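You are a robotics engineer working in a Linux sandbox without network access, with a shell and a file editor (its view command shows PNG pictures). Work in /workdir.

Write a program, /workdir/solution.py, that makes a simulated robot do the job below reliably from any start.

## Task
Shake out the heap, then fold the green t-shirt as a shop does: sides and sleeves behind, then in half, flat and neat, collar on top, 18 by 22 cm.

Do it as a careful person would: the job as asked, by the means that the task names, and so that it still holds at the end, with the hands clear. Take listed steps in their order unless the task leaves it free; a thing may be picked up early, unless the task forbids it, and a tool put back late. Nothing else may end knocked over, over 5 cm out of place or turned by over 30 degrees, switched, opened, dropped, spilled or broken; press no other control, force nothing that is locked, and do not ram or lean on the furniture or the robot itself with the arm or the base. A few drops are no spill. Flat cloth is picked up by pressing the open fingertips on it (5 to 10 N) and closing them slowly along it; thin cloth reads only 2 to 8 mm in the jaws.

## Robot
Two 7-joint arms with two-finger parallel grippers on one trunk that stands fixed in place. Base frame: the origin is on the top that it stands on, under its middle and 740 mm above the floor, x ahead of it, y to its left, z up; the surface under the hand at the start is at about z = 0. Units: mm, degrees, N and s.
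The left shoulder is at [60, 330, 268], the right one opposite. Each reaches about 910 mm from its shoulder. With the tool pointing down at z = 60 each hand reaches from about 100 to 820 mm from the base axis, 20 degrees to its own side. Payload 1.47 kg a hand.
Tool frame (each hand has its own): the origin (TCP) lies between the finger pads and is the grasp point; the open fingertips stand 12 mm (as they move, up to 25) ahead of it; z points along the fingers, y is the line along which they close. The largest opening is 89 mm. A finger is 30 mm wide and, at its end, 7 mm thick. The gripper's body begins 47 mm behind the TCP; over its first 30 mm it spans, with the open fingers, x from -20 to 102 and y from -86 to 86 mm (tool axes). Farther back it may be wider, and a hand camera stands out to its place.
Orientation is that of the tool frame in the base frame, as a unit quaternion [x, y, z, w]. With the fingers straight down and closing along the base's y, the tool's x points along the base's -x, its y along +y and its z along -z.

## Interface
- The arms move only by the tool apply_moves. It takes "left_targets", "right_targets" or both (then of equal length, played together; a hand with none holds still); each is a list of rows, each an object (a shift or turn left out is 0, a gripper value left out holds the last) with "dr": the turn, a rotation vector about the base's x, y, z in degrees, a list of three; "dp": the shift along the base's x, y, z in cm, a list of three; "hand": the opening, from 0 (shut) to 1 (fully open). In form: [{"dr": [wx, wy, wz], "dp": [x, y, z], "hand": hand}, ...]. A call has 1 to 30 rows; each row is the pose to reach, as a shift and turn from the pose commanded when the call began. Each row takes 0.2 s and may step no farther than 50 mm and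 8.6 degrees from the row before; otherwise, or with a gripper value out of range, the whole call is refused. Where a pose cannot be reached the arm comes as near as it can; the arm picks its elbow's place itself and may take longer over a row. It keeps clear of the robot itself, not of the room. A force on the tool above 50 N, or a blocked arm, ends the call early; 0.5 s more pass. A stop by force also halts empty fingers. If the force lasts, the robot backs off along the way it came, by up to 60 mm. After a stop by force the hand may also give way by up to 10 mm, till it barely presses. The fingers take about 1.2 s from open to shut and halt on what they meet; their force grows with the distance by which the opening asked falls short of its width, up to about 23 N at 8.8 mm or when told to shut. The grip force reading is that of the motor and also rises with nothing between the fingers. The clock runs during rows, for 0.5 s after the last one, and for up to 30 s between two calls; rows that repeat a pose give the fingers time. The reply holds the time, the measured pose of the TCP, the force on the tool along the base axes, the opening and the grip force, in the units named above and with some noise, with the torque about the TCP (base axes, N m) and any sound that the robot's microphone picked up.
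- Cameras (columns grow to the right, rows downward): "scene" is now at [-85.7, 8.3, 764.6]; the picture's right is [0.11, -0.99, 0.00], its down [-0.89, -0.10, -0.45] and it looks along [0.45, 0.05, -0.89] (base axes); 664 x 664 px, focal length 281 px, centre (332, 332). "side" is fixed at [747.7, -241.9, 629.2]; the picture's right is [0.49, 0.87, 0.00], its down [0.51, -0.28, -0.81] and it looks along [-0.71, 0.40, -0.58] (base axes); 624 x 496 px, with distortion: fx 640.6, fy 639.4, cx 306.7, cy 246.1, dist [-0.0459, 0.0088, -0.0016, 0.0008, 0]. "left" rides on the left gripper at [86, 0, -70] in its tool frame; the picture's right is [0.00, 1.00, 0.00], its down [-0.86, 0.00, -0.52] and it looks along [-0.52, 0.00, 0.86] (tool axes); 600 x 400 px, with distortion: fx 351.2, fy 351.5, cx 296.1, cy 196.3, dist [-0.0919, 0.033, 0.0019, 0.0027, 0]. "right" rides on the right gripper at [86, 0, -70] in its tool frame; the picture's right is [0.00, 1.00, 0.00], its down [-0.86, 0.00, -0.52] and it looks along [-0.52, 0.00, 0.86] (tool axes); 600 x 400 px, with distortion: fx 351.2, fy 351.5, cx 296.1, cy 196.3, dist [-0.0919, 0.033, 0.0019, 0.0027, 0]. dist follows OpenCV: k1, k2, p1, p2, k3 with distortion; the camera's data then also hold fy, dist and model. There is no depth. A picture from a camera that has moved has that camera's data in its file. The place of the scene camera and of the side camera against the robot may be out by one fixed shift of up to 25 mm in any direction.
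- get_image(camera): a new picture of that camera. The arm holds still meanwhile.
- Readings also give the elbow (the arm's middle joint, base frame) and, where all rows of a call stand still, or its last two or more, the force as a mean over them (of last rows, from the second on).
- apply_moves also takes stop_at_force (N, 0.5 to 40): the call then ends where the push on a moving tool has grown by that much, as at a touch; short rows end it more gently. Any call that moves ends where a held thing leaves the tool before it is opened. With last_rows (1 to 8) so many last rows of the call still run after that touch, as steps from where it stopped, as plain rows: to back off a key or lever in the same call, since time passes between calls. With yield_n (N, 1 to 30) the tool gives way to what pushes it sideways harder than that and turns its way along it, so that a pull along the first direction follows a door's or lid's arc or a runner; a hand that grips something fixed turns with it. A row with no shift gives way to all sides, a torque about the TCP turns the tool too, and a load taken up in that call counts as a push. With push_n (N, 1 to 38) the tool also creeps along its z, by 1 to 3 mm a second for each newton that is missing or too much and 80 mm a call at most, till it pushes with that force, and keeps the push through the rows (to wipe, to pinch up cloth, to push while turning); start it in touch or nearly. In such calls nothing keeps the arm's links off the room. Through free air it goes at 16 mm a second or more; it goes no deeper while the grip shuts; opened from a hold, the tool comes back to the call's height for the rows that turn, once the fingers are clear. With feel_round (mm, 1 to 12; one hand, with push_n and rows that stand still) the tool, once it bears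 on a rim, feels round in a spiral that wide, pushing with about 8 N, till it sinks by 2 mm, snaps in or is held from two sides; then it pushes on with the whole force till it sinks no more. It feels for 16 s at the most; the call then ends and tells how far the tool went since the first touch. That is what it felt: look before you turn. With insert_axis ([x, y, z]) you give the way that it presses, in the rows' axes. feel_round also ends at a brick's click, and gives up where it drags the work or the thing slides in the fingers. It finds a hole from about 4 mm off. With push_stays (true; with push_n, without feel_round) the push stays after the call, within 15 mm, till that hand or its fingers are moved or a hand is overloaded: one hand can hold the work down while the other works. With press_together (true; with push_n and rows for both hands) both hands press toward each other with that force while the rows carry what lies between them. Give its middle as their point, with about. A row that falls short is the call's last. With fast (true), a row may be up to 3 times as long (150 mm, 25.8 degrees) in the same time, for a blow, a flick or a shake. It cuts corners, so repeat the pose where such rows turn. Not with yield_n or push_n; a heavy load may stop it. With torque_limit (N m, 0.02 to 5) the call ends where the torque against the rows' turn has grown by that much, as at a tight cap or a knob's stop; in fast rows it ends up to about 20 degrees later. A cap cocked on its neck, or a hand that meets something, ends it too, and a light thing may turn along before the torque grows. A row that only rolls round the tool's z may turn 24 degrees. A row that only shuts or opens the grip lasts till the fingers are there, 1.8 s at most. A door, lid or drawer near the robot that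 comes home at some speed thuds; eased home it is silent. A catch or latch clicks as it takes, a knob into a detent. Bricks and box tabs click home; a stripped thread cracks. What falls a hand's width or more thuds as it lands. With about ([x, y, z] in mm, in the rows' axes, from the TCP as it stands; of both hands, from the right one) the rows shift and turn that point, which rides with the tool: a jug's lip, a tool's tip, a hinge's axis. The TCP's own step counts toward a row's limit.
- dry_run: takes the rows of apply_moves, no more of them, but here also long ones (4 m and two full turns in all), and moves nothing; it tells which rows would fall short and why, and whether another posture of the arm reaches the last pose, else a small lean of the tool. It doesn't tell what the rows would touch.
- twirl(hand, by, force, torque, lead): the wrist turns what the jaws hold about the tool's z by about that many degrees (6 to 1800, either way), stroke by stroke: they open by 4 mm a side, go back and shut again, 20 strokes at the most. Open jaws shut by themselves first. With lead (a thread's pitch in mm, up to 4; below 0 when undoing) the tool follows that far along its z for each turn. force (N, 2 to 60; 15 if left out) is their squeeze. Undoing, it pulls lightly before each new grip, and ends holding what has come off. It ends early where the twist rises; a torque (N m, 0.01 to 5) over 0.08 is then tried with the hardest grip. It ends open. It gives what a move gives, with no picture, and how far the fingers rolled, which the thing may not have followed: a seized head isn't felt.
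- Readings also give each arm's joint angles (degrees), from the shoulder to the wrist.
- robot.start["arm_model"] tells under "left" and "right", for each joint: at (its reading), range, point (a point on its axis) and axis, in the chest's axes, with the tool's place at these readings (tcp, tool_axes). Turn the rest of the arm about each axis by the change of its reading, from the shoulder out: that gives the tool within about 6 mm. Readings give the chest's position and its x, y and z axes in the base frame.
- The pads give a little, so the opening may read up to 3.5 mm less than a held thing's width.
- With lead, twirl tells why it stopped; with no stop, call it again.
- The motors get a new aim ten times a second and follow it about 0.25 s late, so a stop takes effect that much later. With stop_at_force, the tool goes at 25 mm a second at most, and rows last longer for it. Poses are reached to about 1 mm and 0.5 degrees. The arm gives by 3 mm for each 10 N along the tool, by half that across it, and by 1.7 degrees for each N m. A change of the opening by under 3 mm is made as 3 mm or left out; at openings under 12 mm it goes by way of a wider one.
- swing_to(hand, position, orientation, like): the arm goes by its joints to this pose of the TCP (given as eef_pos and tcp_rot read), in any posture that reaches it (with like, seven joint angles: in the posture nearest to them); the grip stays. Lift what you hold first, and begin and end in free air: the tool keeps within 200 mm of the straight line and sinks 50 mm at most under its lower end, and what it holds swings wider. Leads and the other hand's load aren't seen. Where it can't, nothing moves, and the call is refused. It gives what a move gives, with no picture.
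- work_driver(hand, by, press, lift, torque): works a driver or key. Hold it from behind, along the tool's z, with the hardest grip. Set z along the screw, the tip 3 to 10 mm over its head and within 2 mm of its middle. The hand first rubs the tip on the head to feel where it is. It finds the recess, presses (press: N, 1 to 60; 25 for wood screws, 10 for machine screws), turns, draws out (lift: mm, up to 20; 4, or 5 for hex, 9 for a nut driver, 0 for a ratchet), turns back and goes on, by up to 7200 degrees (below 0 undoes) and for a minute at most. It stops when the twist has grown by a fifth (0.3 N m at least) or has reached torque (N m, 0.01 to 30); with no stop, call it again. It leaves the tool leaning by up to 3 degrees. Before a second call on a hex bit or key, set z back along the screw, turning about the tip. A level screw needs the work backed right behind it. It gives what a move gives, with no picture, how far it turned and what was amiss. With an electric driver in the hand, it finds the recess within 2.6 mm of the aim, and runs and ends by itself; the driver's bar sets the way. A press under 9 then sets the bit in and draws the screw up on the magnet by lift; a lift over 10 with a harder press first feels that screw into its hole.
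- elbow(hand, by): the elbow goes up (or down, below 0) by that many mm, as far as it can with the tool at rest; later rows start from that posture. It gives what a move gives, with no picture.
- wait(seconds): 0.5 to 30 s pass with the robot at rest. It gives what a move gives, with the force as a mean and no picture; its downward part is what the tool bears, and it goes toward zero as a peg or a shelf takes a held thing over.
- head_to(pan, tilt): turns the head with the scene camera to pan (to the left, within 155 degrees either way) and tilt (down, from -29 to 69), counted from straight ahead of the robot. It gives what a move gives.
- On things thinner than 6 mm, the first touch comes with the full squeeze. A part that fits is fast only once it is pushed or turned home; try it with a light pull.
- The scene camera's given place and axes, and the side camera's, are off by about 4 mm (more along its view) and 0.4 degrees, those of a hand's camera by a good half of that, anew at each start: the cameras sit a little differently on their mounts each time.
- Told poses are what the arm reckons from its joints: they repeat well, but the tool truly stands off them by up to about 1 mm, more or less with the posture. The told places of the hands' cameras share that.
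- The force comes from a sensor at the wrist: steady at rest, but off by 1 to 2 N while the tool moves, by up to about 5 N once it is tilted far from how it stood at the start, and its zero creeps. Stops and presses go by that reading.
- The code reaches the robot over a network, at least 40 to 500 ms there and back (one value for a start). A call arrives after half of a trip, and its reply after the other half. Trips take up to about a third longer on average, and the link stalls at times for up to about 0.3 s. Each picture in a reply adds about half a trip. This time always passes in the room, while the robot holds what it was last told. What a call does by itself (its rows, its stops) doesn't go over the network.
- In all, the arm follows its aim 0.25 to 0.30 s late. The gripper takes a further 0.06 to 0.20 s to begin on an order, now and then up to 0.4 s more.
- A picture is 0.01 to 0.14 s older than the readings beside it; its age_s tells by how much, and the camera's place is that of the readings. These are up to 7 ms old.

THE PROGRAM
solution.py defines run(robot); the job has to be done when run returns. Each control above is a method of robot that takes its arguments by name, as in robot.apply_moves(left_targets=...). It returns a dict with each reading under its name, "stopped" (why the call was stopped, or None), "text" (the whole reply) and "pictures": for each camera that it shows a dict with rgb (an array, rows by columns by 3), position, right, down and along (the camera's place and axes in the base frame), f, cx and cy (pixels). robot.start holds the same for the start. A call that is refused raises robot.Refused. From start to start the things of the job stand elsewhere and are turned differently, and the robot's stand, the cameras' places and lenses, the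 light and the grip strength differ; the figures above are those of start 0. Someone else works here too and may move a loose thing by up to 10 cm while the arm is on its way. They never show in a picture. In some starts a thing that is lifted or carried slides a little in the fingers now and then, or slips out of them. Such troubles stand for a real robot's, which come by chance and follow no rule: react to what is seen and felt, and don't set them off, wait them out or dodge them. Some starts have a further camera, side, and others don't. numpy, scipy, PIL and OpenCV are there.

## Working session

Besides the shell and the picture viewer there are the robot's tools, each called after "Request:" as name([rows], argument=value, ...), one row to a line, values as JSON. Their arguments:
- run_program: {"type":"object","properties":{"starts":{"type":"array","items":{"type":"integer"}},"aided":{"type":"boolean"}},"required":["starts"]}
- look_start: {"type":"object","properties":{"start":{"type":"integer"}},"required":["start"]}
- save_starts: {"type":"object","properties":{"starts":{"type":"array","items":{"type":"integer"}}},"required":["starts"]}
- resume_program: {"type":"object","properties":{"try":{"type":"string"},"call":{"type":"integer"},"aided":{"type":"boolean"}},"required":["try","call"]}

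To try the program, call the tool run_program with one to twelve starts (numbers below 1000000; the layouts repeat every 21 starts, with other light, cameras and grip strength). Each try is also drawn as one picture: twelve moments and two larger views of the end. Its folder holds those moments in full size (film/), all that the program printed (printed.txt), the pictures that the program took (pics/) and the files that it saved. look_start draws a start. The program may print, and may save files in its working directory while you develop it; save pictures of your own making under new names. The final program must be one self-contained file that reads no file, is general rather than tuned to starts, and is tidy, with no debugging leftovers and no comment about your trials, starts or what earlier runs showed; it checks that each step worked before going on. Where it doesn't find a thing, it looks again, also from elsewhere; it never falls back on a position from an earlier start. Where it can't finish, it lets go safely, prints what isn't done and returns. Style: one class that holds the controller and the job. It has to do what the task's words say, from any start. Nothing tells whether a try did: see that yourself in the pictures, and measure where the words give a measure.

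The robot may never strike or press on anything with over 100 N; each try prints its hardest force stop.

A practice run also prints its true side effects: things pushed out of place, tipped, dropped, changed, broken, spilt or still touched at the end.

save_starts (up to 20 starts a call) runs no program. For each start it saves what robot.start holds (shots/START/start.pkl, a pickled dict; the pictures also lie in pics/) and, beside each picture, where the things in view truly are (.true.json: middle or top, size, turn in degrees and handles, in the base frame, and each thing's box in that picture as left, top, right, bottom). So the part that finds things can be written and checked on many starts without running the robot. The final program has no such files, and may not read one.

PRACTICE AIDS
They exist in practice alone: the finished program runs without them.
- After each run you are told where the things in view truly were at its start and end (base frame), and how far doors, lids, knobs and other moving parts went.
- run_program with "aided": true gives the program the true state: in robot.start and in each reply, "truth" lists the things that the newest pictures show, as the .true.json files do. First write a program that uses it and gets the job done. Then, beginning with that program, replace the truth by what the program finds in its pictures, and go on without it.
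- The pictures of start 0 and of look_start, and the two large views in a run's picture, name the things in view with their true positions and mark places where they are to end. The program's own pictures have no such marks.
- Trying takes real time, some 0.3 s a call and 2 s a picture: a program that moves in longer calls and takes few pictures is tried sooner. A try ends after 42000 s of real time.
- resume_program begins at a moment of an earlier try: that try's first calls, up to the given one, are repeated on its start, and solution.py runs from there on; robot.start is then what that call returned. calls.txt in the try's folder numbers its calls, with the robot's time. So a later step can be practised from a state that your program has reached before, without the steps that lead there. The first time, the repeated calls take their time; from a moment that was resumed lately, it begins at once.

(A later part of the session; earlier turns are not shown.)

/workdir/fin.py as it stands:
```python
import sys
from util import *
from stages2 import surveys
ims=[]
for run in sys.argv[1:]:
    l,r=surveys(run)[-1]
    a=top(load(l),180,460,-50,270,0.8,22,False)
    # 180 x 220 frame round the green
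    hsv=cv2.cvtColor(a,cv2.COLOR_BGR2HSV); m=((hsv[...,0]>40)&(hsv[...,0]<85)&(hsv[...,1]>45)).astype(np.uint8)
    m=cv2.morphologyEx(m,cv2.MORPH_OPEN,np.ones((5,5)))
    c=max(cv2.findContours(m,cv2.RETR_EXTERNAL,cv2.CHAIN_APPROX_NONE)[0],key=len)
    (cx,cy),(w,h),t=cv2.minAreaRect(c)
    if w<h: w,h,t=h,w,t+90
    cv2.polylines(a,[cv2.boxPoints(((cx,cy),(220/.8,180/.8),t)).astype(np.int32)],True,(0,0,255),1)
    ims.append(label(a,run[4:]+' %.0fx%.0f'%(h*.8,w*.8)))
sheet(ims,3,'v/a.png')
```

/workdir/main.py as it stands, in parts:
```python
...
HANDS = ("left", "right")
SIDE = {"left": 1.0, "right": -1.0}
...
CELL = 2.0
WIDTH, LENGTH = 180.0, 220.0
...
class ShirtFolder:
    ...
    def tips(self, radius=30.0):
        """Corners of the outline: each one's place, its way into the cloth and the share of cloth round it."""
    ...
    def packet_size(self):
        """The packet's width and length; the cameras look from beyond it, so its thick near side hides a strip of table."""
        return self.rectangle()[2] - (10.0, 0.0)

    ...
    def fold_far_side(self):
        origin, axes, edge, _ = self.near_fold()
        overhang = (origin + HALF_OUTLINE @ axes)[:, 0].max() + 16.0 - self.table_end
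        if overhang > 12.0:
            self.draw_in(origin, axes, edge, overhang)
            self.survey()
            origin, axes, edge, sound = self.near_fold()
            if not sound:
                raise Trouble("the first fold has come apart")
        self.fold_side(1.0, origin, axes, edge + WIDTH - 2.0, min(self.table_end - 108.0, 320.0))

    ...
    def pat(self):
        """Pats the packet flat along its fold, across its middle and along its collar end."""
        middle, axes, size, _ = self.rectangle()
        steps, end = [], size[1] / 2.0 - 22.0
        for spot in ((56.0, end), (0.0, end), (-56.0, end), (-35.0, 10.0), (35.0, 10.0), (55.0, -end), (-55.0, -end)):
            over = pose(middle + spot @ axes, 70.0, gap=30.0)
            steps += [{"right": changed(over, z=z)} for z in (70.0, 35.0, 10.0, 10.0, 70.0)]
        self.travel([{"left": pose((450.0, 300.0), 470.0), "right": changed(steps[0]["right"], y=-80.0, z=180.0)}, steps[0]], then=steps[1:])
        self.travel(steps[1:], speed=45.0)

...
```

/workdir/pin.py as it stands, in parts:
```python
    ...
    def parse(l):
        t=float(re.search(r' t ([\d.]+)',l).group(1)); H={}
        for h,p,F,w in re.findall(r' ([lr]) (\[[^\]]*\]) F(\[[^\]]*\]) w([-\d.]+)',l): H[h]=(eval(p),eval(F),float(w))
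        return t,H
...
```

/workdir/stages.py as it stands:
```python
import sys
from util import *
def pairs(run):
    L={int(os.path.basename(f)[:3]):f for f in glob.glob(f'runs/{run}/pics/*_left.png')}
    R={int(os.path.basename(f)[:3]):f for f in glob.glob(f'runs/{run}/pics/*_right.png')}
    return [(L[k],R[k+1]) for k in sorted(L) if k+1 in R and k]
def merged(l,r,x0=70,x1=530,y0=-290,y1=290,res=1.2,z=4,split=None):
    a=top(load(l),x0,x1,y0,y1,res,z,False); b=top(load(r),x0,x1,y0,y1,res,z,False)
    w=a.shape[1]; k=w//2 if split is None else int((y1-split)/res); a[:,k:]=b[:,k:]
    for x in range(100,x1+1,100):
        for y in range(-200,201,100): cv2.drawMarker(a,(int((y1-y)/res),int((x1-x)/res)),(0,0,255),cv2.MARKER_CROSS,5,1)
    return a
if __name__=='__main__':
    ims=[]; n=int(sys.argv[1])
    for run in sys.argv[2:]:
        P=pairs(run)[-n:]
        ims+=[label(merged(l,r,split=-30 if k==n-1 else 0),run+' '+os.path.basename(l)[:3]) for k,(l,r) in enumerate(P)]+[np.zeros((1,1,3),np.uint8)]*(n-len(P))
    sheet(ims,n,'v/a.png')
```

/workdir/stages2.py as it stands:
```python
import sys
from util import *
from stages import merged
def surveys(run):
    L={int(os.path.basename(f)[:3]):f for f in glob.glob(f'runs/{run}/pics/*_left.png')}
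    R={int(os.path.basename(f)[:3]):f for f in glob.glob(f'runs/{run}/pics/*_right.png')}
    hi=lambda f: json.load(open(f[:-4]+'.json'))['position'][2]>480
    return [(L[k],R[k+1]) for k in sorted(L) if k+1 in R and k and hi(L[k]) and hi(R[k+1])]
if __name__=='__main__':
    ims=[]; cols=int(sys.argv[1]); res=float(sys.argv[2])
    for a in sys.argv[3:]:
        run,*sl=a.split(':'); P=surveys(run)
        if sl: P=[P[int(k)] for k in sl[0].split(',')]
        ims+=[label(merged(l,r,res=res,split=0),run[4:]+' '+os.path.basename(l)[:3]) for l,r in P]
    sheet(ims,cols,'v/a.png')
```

View /workdir/v/a.png

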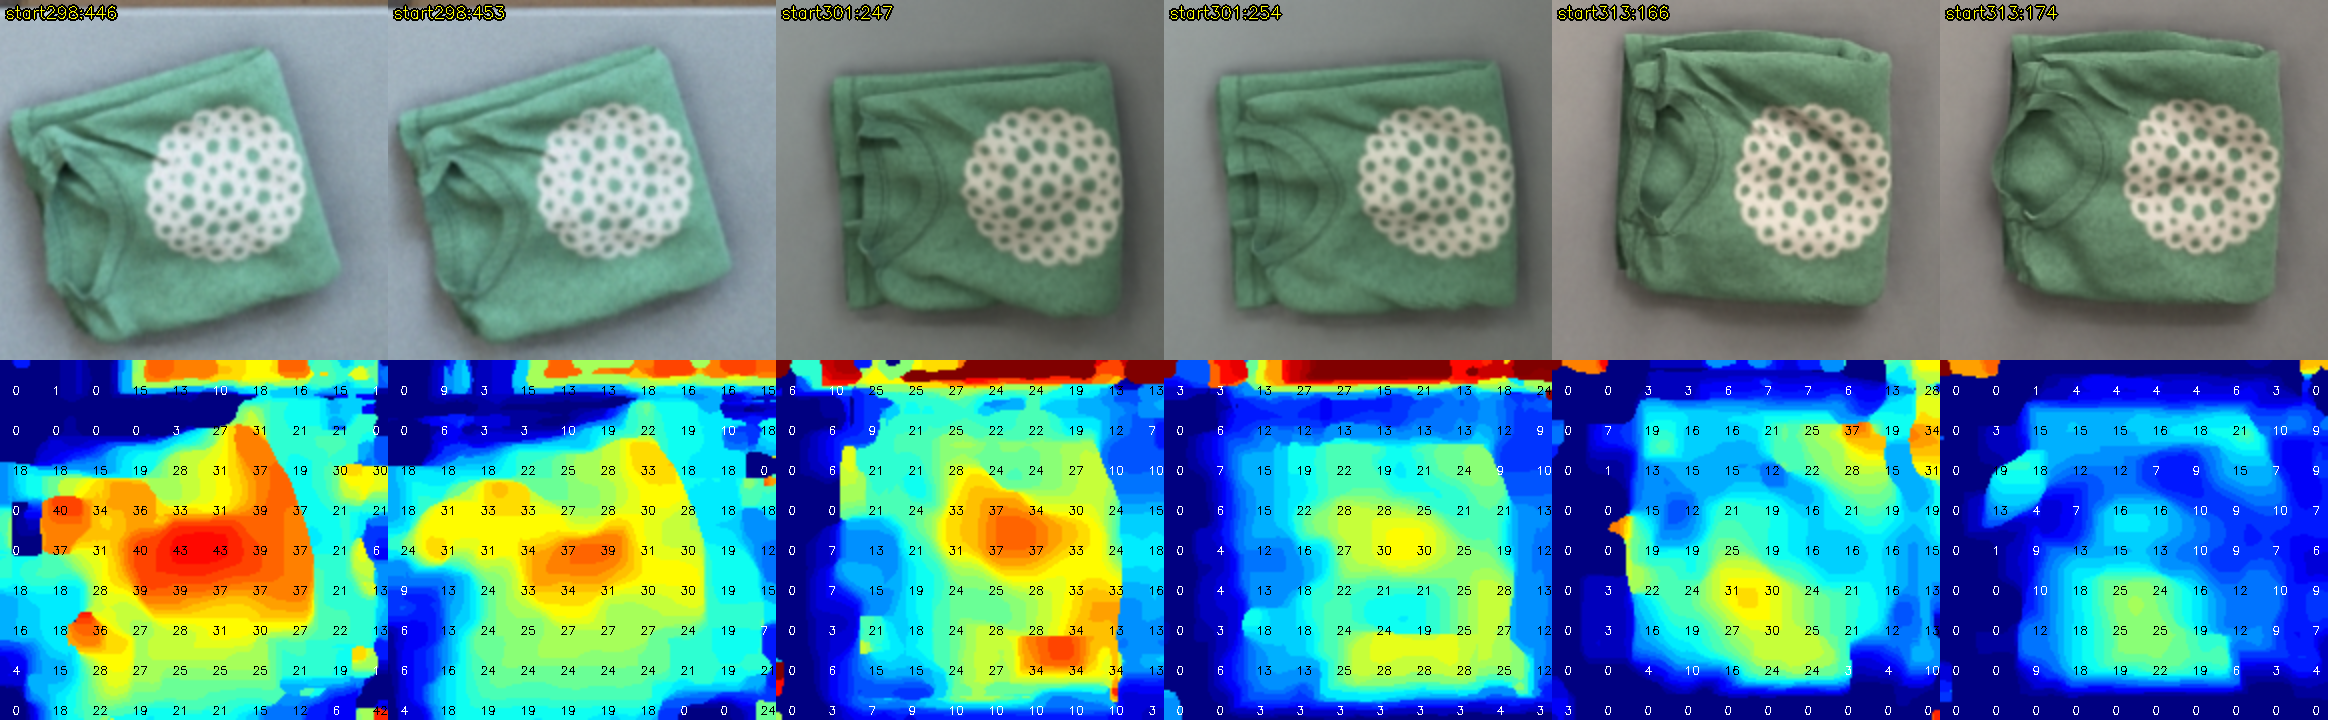

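```bash
cd /workdir && python - <<'E'
s=open('main.py').read()
def rep(a,b):
    global s
    assert s.count(a)==1,a
    s=s.replace(a,b)
rep('''        """Pats the packet flat along its fold, across its middle and along its collar end."""''','''        """Pats the packet flat along its fold, over the sleeves in its middle and at its shoulders."""''')
rep('''        for spot in ((56.0, end), (0.0, end), (-56.0, end), (-35.0, 10.0), (35.0, 10.0), (55.0, -end), (-55.0, -end)):
''','''        for spot in ((56, end), (0, end), (-56, end), (-42, 28), (42, 28), (42, -20), (-42, -20), (0, 10), (55, -end), (-55, -end)):
''')
rep('edge + WIDTH - 2.0','edge + WIDTH - 5.0')
open('main.py','w').write(s)
E
awk 'length>136{print NR": "length": "$0}' main.py
```

```text
224: 144:             stopped = self.call("swing_to", hand=hand, position=place.tolist(), orientation=turn.as_quat().tolist(), like=q.tolist())["stopped"]
275: 141:                                                "dr": (turn * turn0.inv()).as_rotvec(degrees=True).tolist()} for (place, turn), gap in frames]
368: 147:             pressed = {hand: changed(p, z=p[2] - np.clip(0.35 * (7.5 - self.force(hand)[2] + free[hand]), -10.0, 3.0)) for hand, p in down.items()}
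388: 148:             steps.append({hand: self.eased(hand, changed(p, xy=p[:2] + share * np.array(away[hand]), z=p[2] + rise)) for hand, p in opened.items()})
406: 140:             self.call("apply_moves", **{hand + "_targets": [{"dp": [0.0, 0.0, k * rise[hand] / 30.0], "hand": 0.5} for k in (0, 0, 1, 2, 3)]
534: 145:         return [(ring[k], unit(points[np.linalg.norm(points - ring[k], axis=1) < 1.3 * radius].mean(axis=0) - ring[k]), share[k]) for k in found]
540: 138:         tips = [tip for tip in self.tips() if tip[2] < 0.38 + slack / 150.0 and all(np.linalg.norm(tip[0] - xy) > 90.0 for xy in holders)]
653: 140:         self.travel([{hand: changed(p, z=max(p[2], 150.0), x=np.clip(p[0], 280.0, 380.0), y=0.5 * p[1], gap=0.0)}, {hand: top}], speed=80.0)
665: 138:         uncrossed = {hand: changed(p, y=y + SIDE[hand] * max(SIDE[hand] * (p[1] - y), 70.0), z=p[2] + 40.0) for hand, p in lifted.items()}
678: 142:         over, touch = ({hand: changed(self.aim[hand], x=x, z=z) for hand in HANDS} for x, z in ((188.0, depth + 70.0), (213.0, depth - 10.0)))
751: 142:                       2.0 * f * half if f <= 0.5 else half + (full - half) * (2.0 * f - 1.0), 0.15 * f * f) for f in np.linspace(0, 1, 7)[1:]]
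754: 151:         down += [{hand: self.eased(hand, p) for hand, p in step((x, y - short), z, 1.0, end, 0.05).items()} for short, z in ((25.0, 15.0), (0.0, 8.0))]
760: 138:         self.travel([{hand: changed(self.aim[hand], x=np.clip(self.aim[hand][0], 215.0, 490.0), z=130.0, lean=(0, 0)) for hand in HANDS}])
794: 146:         return np.abs(self.packet_size() - (WIDTH, LENGTH)).max() < slack and fill > 1.0 - slack / 120.0 and self.print.sum() * CELL ** 2 > 8000.0
842: 140:         drawn = {hand: changed(p, xy=p[:2] - (distance, 0.0), z=9.0, lean=(10.0, -12.0 * SIDE[hand]), gap=0.0) for hand, p in grips.items()}
900: 141:         self.travel([{"left": pose((450.0, 300.0), 470.0), "right": changed(steps[0]["right"], y=-80.0, z=180.0)}, steps[0]], then=steps[1:])
```

```bash
cd /workdir && python - <<'E'
import ast
s=open('main.py').read(); before=ast.dump(ast.parse(s))
def wrap(a,b):
    """break the line between a and b, aligning under the innermost open bracket"""
    global s
    k=s.index(a+' '+b); assert s.count(a+' '+b)==1,(a,b)
    end=k+len(a); start=s.rfind('\n',0,end)+1
    # find innermost open bracket, scanning back
    depth=0; i=end-1
    while True:
        c=s[i]
        if c in ')]}': depth+=1
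        elif c in '([{':
            if depth==0: break
            depth-=1
        i-=1
    col=i-(s.rfind('\n',0,i)+1)+1
    s=s[:end]+'\n'+' '*col+s[end+1:]
wrap('position=place.tolist(),','orientation=turn.as_quat()')
wrap('.as_rotvec(degrees=True).tolist()}','for (place, turn), gap in frames]')
wrap('-10.0, 3.0))','for hand, p in down.items()}')
wrap('z=p[2] + rise))','for hand, p in opened.items()})')
wrap('"hand": 0.5}','for k in (0, 0, 1, 2, 3)]')
wrap('- ring[k]), share[k])','for k in found]')
wrap('tips = [tip for tip in self.tips()','if tip[2] < 0.38')
wrap('y=0.5 * p[1], gap=0.0)},','{hand: top}], speed=80.0)')
wrap('70.0), z=p[2] + 40.0)','for hand, p in lifted.items()}')
wrap('x=x, z=z) for hand in HANDS}','for x, z in ((188.0')
wrap('0.15 * f * f)','for f in np.linspace(0, 1, 7)[1:]]')
wrap('end, 0.05).items()}','for short, z in')
wrap('z=130.0, lean=(0, 0))','for hand in HANDS}])')
wrap('-12.0 * SIDE[hand]), gap=0.0)','for hand, p in grips.items()}')
wrap('z=180.0)}, steps[0]],','then=steps[1:])')
a='        return np.abs(self.packet_size() - (WIDTH, LENGTH)).max() < slack and fill > 1.0 - slack / 120.0 and self.print.sum() * CELL ** 2 > 8000.0'
assert a in s
s=s.replace(a,'''        return (np.abs(self.packet_size() - (WIDTH, LENGTH)).max() < slack and fill > 1.0 - slack / 120.0
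                and self.print.sum() * CELL ** 2 > 8000.0)''')
assert ast.dump(ast.parse(s))==before
open('main.py','w').write(s)
E
cp main.py solution.py; diff main_015.py main.py | head -150; (timeout 500 python t_mc.py 0 14 > mc1.txt 2>&1 & timeout 500 python t_mc.py 14 28 > mc2.txt 2>&1; wait); cat mc1.txt mc2.txt | awk '{print $NF}' | sort | uniq -c
```

```text
224c224,225
<             stopped = self.call("swing_to", hand=hand, position=place.tolist(), orientation=turn.as_quat().tolist(), like=q.tolist())["stopped"]
---
>             stopped = self.call("swing_to", hand=hand, position=place.tolist(),
>                                 orientation=turn.as_quat().tolist(), like=q.tolist())["stopped"]
275c276,277
<                                                "dr": (turn * turn0.inv()).as_rotvec(degrees=True).tolist()} for (place, turn), gap in frames]
---
>                                                "dr": (turn * turn0.inv()).as_rotvec(degrees=True).tolist()}
>                                               for (place, turn), gap in frames]
368c370,371
<             pressed = {hand: changed(p, z=p[2] - np.clip(0.35 * (7.5 - self.force(hand)[2] + free[hand]), -10.0, 3.0)) for hand, p in down.items()}
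---
>             pressed = {hand: changed(p, z=p[2] - np.clip(0.35 * (7.5 - self.force(hand)[2] + free[hand]), -10.0, 3.0))
>                        for hand, p in down.items()}
388c391,392
<             steps.append({hand: self.eased(hand, changed(p, xy=p[:2] + share * np.array(away[hand]), z=p[2] + rise)) for hand, p in opened.items()})
---
>             steps.append({hand: self.eased(hand, changed(p, xy=p[:2] + share * np.array(away[hand]), z=p[2] + rise))
>                           for hand, p in opened.items()})
406c410,411
<             self.call("apply_moves", **{hand + "_targets": [{"dp": [0.0, 0.0, k * rise[hand] / 30.0], "hand": 0.5} for k in (0, 0, 1, 2, 3)]
---
>             self.call("apply_moves", **{hand + "_targets": [{"dp": [0.0, 0.0, k * rise[hand] / 30.0], "hand": 0.5}
>                                                             for k in (0, 0, 1, 2, 3)]
534c539,540
<         return [(ring[k], unit(points[np.linalg.norm(points - ring[k], axis=1) < 1.3 * radius].mean(axis=0) - ring[k]), share[k]) for k in found]
---
>         return [(ring[k], unit(points[np.linalg.norm(points - ring[k], axis=1) < 1.3 * radius].mean(axis=0) - ring[k]), share[k])
>                 for k in found]
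540c546,547
<         tips = [tip for tip in self.tips() if tip[2] < 0.38 + slack / 150.0 and all(np.linalg.norm(tip[0] - xy) > 90.0 for xy in holders)]
---
>         tips = [tip for tip in self.tips()
>                 if tip[2] < 0.38 + slack / 150.0 and all(np.linalg.norm(tip[0] - xy) > 90.0 for xy in holders)]
557c564,567
<         """The cloth between the hands as the head sees it: how deep it hangs, and the area of print."""
---
>         """The cloth between the hands as the head sees it: how deep it hangs, and the area of print.
> 
>         What is clearly bluer than the cloth just under the hands belongs to the room behind it.
>         """
562,563c572,573
<         cloth = ndimage.binary_fill_holes(self.largest(ndimage.binary_closing(green, iterations=3)))
<         if cloth.sum() < 1000:
---
>         held = green & (Z > z - 160.0) & (np.abs(Y) < 110.0)
>         if held.sum() < 300:
565c575,581
<         return z - Z[cloth].min(), 9.0 * (cloth & ~green).sum()
---
>         hue = np.degrees(np.arctan2(tint[..., 1], tint[..., 0]))
>         cloth = self.largest(ndimage.binary_closing(ndimage.binary_opening(green & (hue > np.median(hue[held]) - 12.0)), iterations=2))
>         framed = np.abs(Y) < 110.0
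>         for axis in (0, 1):
>             count = np.cumsum(cloth, axis=axis)
>             framed &= (count > 0) & (count < count.max(axis=axis, keepdims=True))
>         return z - Z[cloth].min(), 9.0 * (framed & ~green).sum()
644c660,661
<         self.travel([{hand: changed(p, z=max(p[2], 150.0), x=np.clip(p[0], 280.0, 380.0), y=0.5 * p[1], gap=0.0)}, {hand: top}], speed=80.0)
---
>         self.travel([{hand: changed(p, z=max(p[2], 150.0), x=np.clip(p[0], 280.0, 380.0), y=0.5 * p[1], gap=0.0)},
>                      {hand: top}], speed=80.0)
656c673,674
<         uncrossed = {hand: changed(p, y=y + SIDE[hand] * max(SIDE[hand] * (p[1] - y), 70.0), z=p[2] + 40.0) for hand, p in lifted.items()}
---
>         uncrossed = {hand: changed(p, y=y + SIDE[hand] * max(SIDE[hand] * (p[1] - y), 70.0), z=p[2] + 40.0)
>                      for hand, p in lifted.items()}
669c687,688
<         over, touch = ({hand: changed(self.aim[hand], x=x, z=z) for hand in HANDS} for x, z in ((188.0, depth + 70.0), (213.0, depth - 10.0)))
---
>         over, touch = ({hand: changed(self.aim[hand], x=x, z=z) for hand in HANDS}
>                        for x, z in ((188.0, depth + 70.0), (213.0, depth - 10.0)))
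742c761,762
<                       2.0 * f * half if f <= 0.5 else half + (full - half) * (2.0 * f - 1.0), 0.15 * f * f) for f in np.linspace(0, 1, 7)[1:]]
---
>                       2.0 * f * half if f <= 0.5 else half + (full - half) * (2.0 * f - 1.0), 0.15 * f * f)
>                  for f in np.linspace(0, 1, 7)[1:]]
745c765,766
<         down += [{hand: self.eased(hand, p) for hand, p in step((x, y - short), z, 1.0, end, 0.05).items()} for short, z in ((25.0, 15.0), (0.0, 8.0))]
---
>         down += [{hand: self.eased(hand, p) for hand, p in step((x, y - short), z, 1.0, end, 0.05).items()}
>                  for short, z in ((25.0, 15.0), (0.0, 8.0))]
751c772,773
<         self.travel([{hand: changed(self.aim[hand], x=np.clip(self.aim[hand][0], 215.0, 490.0), z=130.0, lean=(0, 0)) for hand in HANDS}])
---
>         self.travel([{hand: changed(self.aim[hand], x=np.clip(self.aim[hand][0], 215.0, 490.0), z=130.0, lean=(0, 0))
>                       for hand in HANDS}])
785c807,808
<         return np.abs(self.packet_size() - (WIDTH, LENGTH)).max() < slack and fill > 1.0 - slack / 120.0 and self.print.sum() * CELL ** 2 > 8000.0
---
>         return (np.abs(self.packet_size() - (WIDTH, LENGTH)).max() < slack and fill > 1.0 - slack / 120.0
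>                 and self.print.sum() * CELL ** 2 > 8000.0)
833c856,857
<         drawn = {hand: changed(p, xy=p[:2] - (distance, 0.0), z=9.0, lean=(10.0, -12.0 * SIDE[hand]), gap=0.0) for hand, p in grips.items()}
---
>         drawn = {hand: changed(p, xy=p[:2] - (distance, 0.0), z=9.0, lean=(10.0, -12.0 * SIDE[hand]), gap=0.0)
>                  for hand, p in grips.items()}
848c872
<         self.fold_side(1.0, origin, axes, edge + WIDTH - 2.0, min(self.table_end - 108.0, 320.0))
---
>         self.fold_side(1.0, origin, axes, edge + WIDTH - 5.0, min(self.table_end - 108.0, 320.0))
885c909
<         """Pats the packet flat along its fold, across its middle and along its collar end."""
---
>         """Pats the packet flat along its fold, over the sleeves in its middle and at its shoulders."""
888c912
<         for spot in ((56.0, end), (0.0, end), (-56.0, end), (-35.0, 10.0), (35.0, 10.0), (55.0, -end), (-55.0, -end)):
---
>         for spot in ((56, end), (0, end), (-56, end), (-42, 28), (42, 28), (42, -20), (-42, -20), (0, 10), (55, -end), (-55, -end)):
891c915,916
<         self.travel([{"left": pose((450.0, 300.0), 470.0), "right": changed(steps[0]["right"], y=-80.0, z=180.0)}, steps[0]], then=steps[1:])
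---
>         self.travel([{"left": pose((450.0, 300.0), 470.0), "right": changed(steps[0]["right"], y=-80.0, z=180.0)}, steps[0]],
>                     then=steps[1:])
     28 ok
```

```bash
cd /workdir && sed -i 's/return z - Z\[cloth\].min(), 9.0/return z - Z[cloth].min(initial=z - 100.0), 9.0/' main.py && cp main.py solution.py && python t_hang3.py | wc -l && python t_mc.py 0 2 && cp main.py main_016.py
```

```text
17
0 505.0 t 203 calls 88 {'miss': 2, 'room': -4, 'arms': 18} ready 2 ok
1 458.0 t 209 calls 91 {'miss': 3, 'room': -2, 'arms': 21} ready 2 ok
```

Request:
run_program(starts=[420,421,422,423,425,426,428,430,431,432,434,440])

```text
start 420: the program ran to its end; ended at 225 s after 108 calls; force stops 0; side effects: none; picture: runs/016_start420/film.png
truly, at the start (base frame, mm): green t-shirt middle [300.0, 16.0, 28.0], its own corners (two of the hem, then the upper outer ends) [[365.0, 7.0, 2.0], [325.0, 90.0, 2.0], [291.0, 112.0, 1.0], [355.0, -59.0, 1.0]], the middle of its top edge [199.0, 23.0, 2.0], 20% lying open
truly, at the end (base frame, mm): green t-shirt middle [318.0, 100.0, 12.0], its own corners (two of the hem, then the upper outer ends) [[279.0, 200.0, 12.0], [337.0, 203.0, 9.0], [347.0, 51.0, 9.0], [307.0, 130.0, 5.0]], the middle of its top edge [323.0, 203.0, 8.0], 27% lying open
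The shirt is folded: 169 by 213 mm.

start 421: the program ran to its end; ended at 675 s after 317 calls; force stops 0; side effects: none; picture: runs/016_start421/film.png
truly, at the start (base frame, mm): green t-shirt middle [259.0, -51.0, 28.0], its own corners (two of the hem, then the upper outer ends) [[312.0, -89.0, 2.0], [315.0, 2.0, 2.0], [295.0, 38.0, 1.0], [272.0, -144.0, 1.0]], the middle of its top edge [172.0, 2.0, 2.0], 20% lying open
truly, at the end (base frame, mm): green t-shirt middle [298.0, 115.0, 12.0], its own corners (two of the hem, then the upper outer ends) [[284.0, 210.0, 7.0], [334.0, 227.0, 5.0], [288.0, 102.0, 5.0], [310.0, 121.0, 9.0]], the middle of its top edge [307.0, 230.0, 5.0], 26% lying open
Trouble in shaking out: the left hand holds no cloth.
Shaking out did not work; beginning anew.
Folding the near side did not work; beginning anew.
The shirt is folded: 184 by 216 mm.

start 422: the program ran to its end; ended at 301 s after 134 calls; force stops 0; side effects: none; picture: runs/016_start422/film.png
truly, at the start (base frame, mm): green t-shirt middle [175.0, 21.0, 28.0], its own corners (two of the hem, then the upper outer ends) [[110.0, 25.0, 2.0], [157.0, -54.0, 2.0], [193.0, -74.0, 1.0], [114.0, 92.0, 1.0]], the middle of its top edge [278.0, 23.0, 2.0], 20% lying open
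truly, at the end (base frame, mm): green t-shirt middle [333.0, 87.0, 11.0], its own corners (two of the hem, then the upper outer ends) [[327.0, 199.0, 16.0], [367.0, 194.0, 10.0], [368.0, 79.0, 9.0], [340.0, 68.0, 19.0]], the middle of its top edge [347.0, 195.0, 10.0], 27% lying open
The shirt is folded: 185 by 213 mm.

start 423: the program ran to its end; ended at 946 s after 457 calls; force stops 0; side effects: none; picture: runs/016_start423/film.png
truly, at the start (base frame, mm): green t-shirt middle [226.0, 6.0, 28.0], its own corners (two of the hem, then the upper outer ends) [[291.0, -2.0, 2.0], [249.0, 80.0, 2.0], [215.0, 101.0, 1.0], [283.0, -69.0, 1.0]], the middle of its top edge [124.0, 10.0, 2.0], 21% lying open
truly, at the end (base frame, mm): green t-shirt middle [288.0, 25.0, 0.0], its own corners (two of the hem, then the upper outer ends) [[112.0, 211.0, 24.0], [410.0, 271.0, 13.0], [464.0, -41.0, -79.0], [79.0, -88.0, 1.0]], the middle of its top edge [315.0, -171.0, 2.0], 92% lying open
Trouble in laying flat: stopped in row 4 (left hand): the held thing left the tool; the commanded pose is now the measured one.
Laying flat did not work; beginning anew.
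Laying flat did not work; beginning anew.
Shaking out did not work; beginning anew.
Trouble in folding the near side: the arms have too little room for a move.
Trouble in folding the near side: the arms have too little room for a move.
The shirt is not folded: folding the near side did not work, and there is no time to begin anew.

start 425: the program ran to its end; ended at 642 s after 290 calls; force stops 0; side effects: none; picture: runs/016_start425/film.png
truly, at the start (base frame, mm): green t-shirt middle [273.0, -110.0, 28.0], its own corners (two of the hem, then the upper outer ends) [[334.0, -134.0, 2.0], [315.0, -44.0, 2.0], [287.0, -14.0, 1.0], [309.0, -196.0, 1.0]], the middle of its top edge [176.0, -80.0, 2.0], 20% lying open
truly, at the end (base frame, mm): green t-shirt middle [294.0, 117.0, 12.0], its own corners (two of the hem, then the upper outer ends) [[251.0, 217.0, 10.0], [278.0, 216.0, 13.0], [333.0, 105.0, 9.0], [252.0, 130.0, 12.0]], the middle of its top edge [288.0, 222.0, 16.0], 25% lying open
Folding the near side did not work; beginning anew.
The shirt is folded: 167 by 219 mm.

start 426: the program ran to its end; ended at 619 s after 315 calls; force stops 0; side effects: none; picture: runs/016_start426/film.png
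truly, at the start (base frame, mm): green t-shirt middle [160.0, 35.0, 28.0], its own corners (two of the hem, then the upper outer ends) [[96.0, 50.0, 2.0], [128.0, -36.0, 2.0], [160.0, -62.0, 1.0], [112.0, 115.0, 1.0]], the middle of its top edge [261.0, 18.0, 2.0], 21% lying open
truly, at the end (base frame, mm): green t-shirt middle [311.0, 110.0, 12.0], its own corners (two of the hem, then the upper outer ends) [[293.0, 213.0, 16.0], [331.0, 218.0, 9.0], [332.0, 82.0, 10.0], [295.0, 154.0, 21.0]], the middle of its top edge [323.0, 215.0, 10.0], 26% lying open
Trouble in shaking out: stopped in row 4 (left hand): the held thing left the tool; the commanded pose is now the measured one.
Shaking out did not work; beginning anew.
Patting flat did not work; beginning anew.
The shirt is folded: 182 by 213 mm.

start 428: the program ran to its end; ended at 693 s after 314 calls; force stops 0; side effects: none; picture: runs/016_start428/film.png
truly, at the start (base frame, mm): green t-shirt middle [252.0, 10.0, 28.0], its own corners (two of the hem, then the upper outer ends) [[312.0, -16.0, 2.0], [297.0, 74.0, 2.0], [270.0, 105.0, 1.0], [284.0, -77.0, 1.0]], the middle of its top edge [156.0, 45.0, 2.0], 21% lying open
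truly, at the end (base frame, mm): green t-shirt middle [319.0, 114.0, 12.0], its own corners (two of the hem, then the upper outer ends) [[277.0, 218.0, 14.0], [331.0, 221.0, 11.0], [362.0, 147.0, 9.0], [301.0, 83.0, 8.0]], the middle of its top edge [305.0, 217.0, 9.0], 26% lying open
Laying flat did not work; beginning anew.
The shirt is folded: 172 by 217 mm.

start 430: the program ran to its end; ended at 328 s after 151 calls; force stops 0; side effects: none; picture: runs/016_start430/film.png
truly, at the start (base frame, mm): green t-shirt middle [192.0, -43.0, 28.0], its own corners (two of the hem, then the upper outer ends) [[243.0, -85.0, 2.0], [252.0, 7.0, 2.0], [235.0, 44.0, 1.0], [199.0, -136.0, 1.0]], the middle of its top edge [109.0, 17.0, 2.0], 20% lying open
truly, at the end (base frame, mm): green t-shirt middle [341.0, 117.0, 13.0], its own corners (two of the hem, then the upper outer ends) [[359.0, 197.0, 7.0], [380.0, 229.0, 11.0], [302.0, 82.0, 5.0], [358.0, 139.0, 5.0]], the middle of its top edge [381.0, 210.0, 26.0], 28% lying open
The shirt is folded: 189 by 223 mm.

start 431: the program ran to its end; ended at 309 s after 142 calls; force stops 0; side effects: none; picture: runs/016_start431/film.png
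truly, at the start (base frame, mm): green t-shirt middle [184.0, -47.0, 28.0], its own corners (two of the hem, then the upper outer ends) [[249.0, -56.0, 2.0], [209.0, 27.0, 2.0], [175.0, 49.0, 1.0], [239.0, -122.0, 1.0]], the middle of its top edge [83.0, -40.0, 2.0], 20% lying open
truly, at the end (base frame, mm): green t-shirt middle [317.0, 114.0, 11.0], its own corners (two of the hem, then the upper outer ends) [[281.0, 204.0, 7.0], [345.0, 221.0, 12.0], [264.0, 113.0, 13.0], [337.0, 142.0, 11.0]], the middle of its top edge [327.0, 219.0, 11.0], 27% lying open
Trouble in folding the far side: the first fold has come apart.
The shirt is folded: 173 by 213 mm.

start 432: the program ran to its end; ended at 415 s after 196 calls; force stops 0; side effects: none; picture: runs/016_start432/film.png
truly, at the start (base frame, mm): green t-shirt middle [307.0, -65.0, 28.0], its own corners (two of the hem, then the upper outer ends) [[363.0, -98.0, 2.0], [357.0, -7.0, 2.0], [334.0, 27.0, 1.0], [329.0, -156.0, 1.0]], the middle of its top edge [215.0, -20.0, 2.0], 20% lying open
truly, at the end (base frame, mm): green t-shirt middle [313.0, 97.0, 12.0], its own corners (two of the hem, then the upper outer ends) [[289.0, 204.0, 10.0], [317.0, 185.0, 14.0], [366.0, 114.0, 9.0], [264.0, 103.0, 9.0]], the middle of its top edge [318.0, 205.0, 8.0], 25% lying open
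The shirt is folded: 169 by 222 mm.

start 434: the program ran to its end; ended at 453 s after 211 calls; force stops 0; side effects: none; picture: runs/016_start434/film.png
truly, at the start (base frame, mm): green t-shirt middle [239.0, 95.0, 28.0], its own corners (two of the hem, then the upper outer ends) [[178.0, 121.0, 2.0], [196.0, 31.0, 2.0], [223.0, 0.0, 1.0], [205.0, 182.0, 1.0]], the middle of its top edge [335.0, 63.0, 2.0], 20% lying open
truly, at the end (base frame, mm): green t-shirt middle [317.0, 111.0, 11.0], its own corners (two of the hem, then the upper outer ends) [[299.0, 209.0, 7.0], [337.0, 215.0, 12.0], [316.0, 146.0, 5.0], [327.0, 101.0, 8.0]], the middle of its top edge [320.0, 218.0, 5.0], 28% lying open
Trouble in shaking out: stopped in row 4 (left hand): the held thing left the tool; the commanded pose is now the measured one.
Shaking out did not work; beginning anew.
The shirt is folded: 186 by 208 mm.

start 440: the program ran to its end; ended at 388 s after 187 calls; force stops 0; side effects: none; picture: runs/016_start440/film.png
truly, at the start (base frame, mm): green t-shirt middle [186.0, 108.0, 28.0], its own corners (two of the hem, then the upper outer ends) [[129.0, 139.0, 2.0], [137.0, 48.0, 2.0], [162.0, 15.0, 1.0], [161.0, 198.0, 1.0]], the middle of its top edge [279.0, 66.0, 2.0], 20% lying open
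truly, at the end (base frame, mm): green t-shirt middle [327.0, 126.0, 13.0], its own corners (two of the hem, then the upper outer ends) [[309.0, 212.0, 4.0], [358.0, 228.0, 4.0], [382.0, 110.0, 11.0], [290.0, 150.0, 16.0]], the middle of its top edge [341.0, 245.0, 3.0], 28% lying open
The shirt is folded: 186 by 222 mm.
```

```bash
cd /workdir; sed -i 's/sheet(ims,3,/sheet(ims,4,/' fin.py; python fin.py $(ls runs | grep ^016 | grep -v 423)
```

```text
(no output)
```

View /workdir/v/a.png

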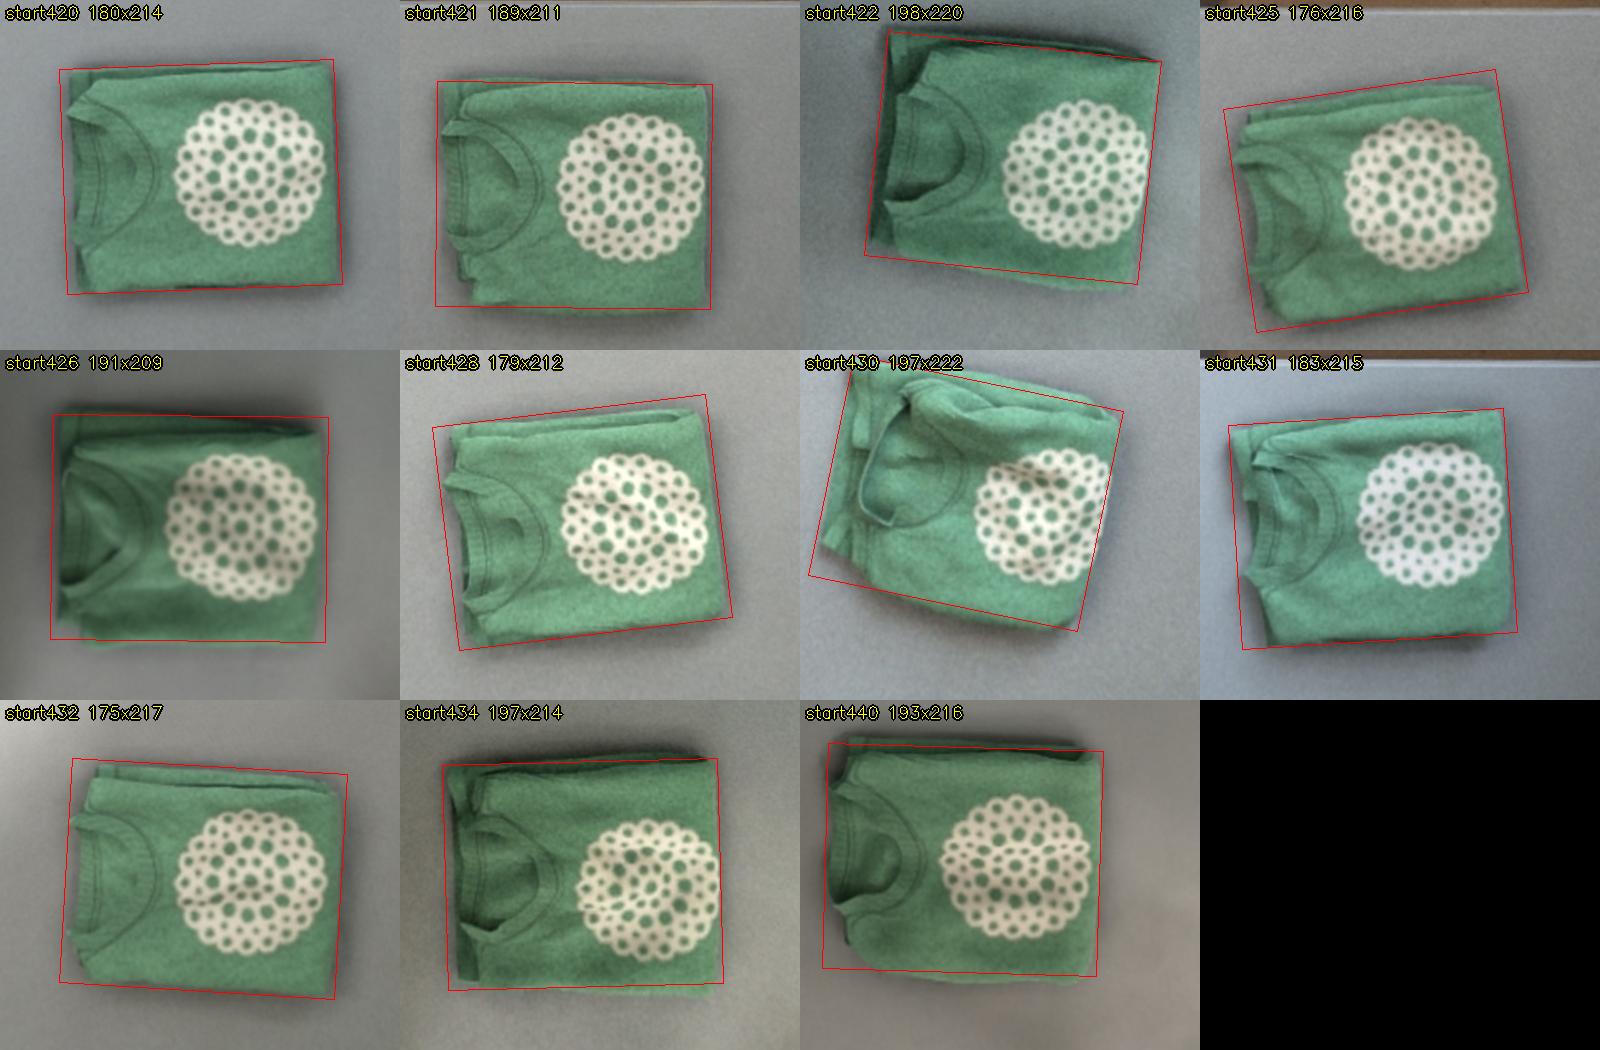

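View /workdir/runs/016_start423/film.png

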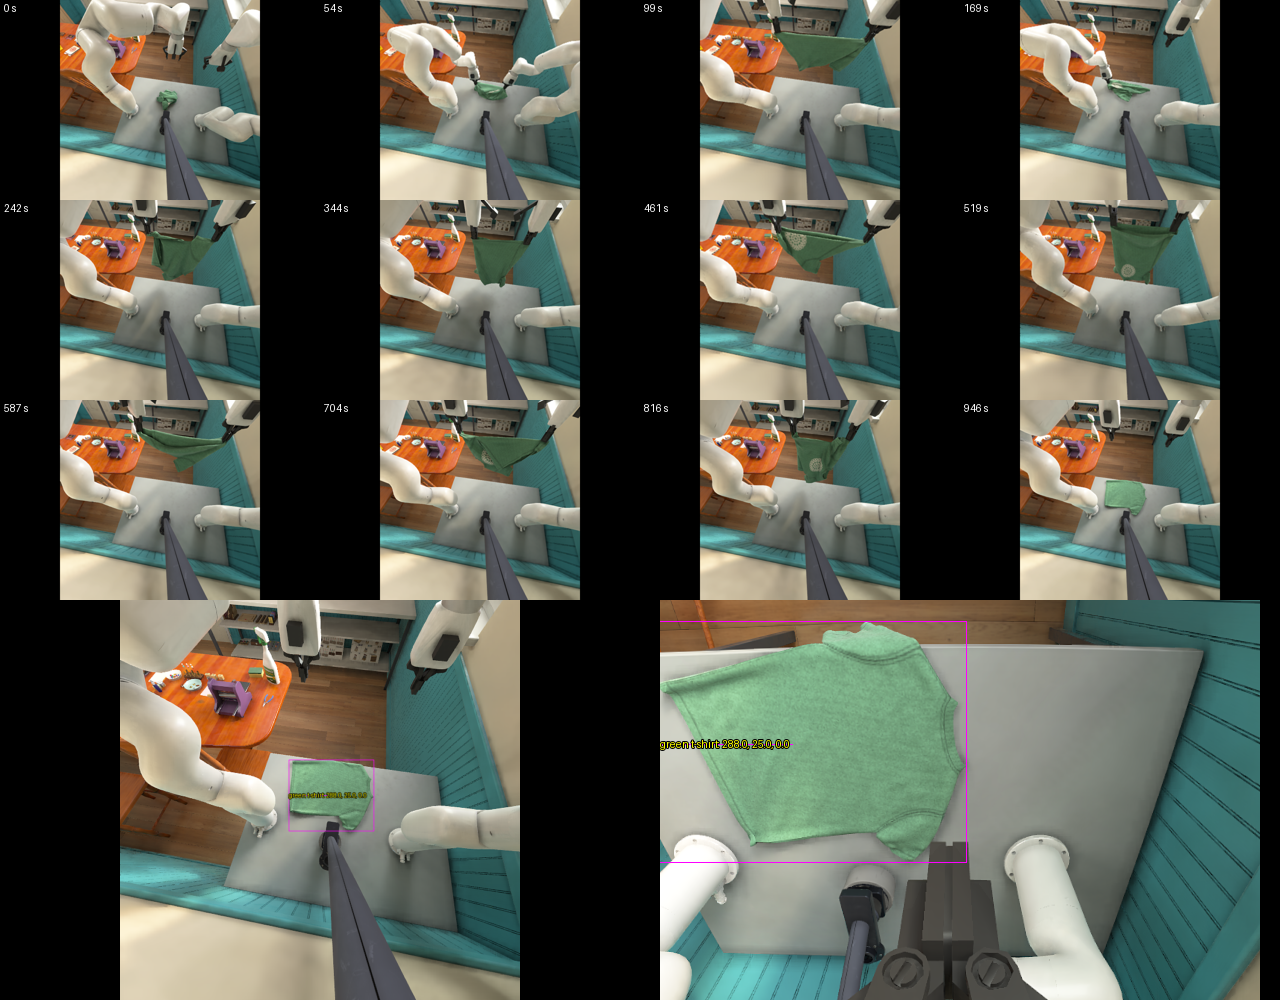

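```bash
cd /workdir && python stages2.py 6 1.8 016_start423 && cp v/a.png v/t423.png; python seq.py 8 016_start423 && cp v/a.png v/s423.png; python stages2.py 6 1.8 016_start421 016_start425 && cp v/a.png v/t421.png
```

```text
(no output)
```

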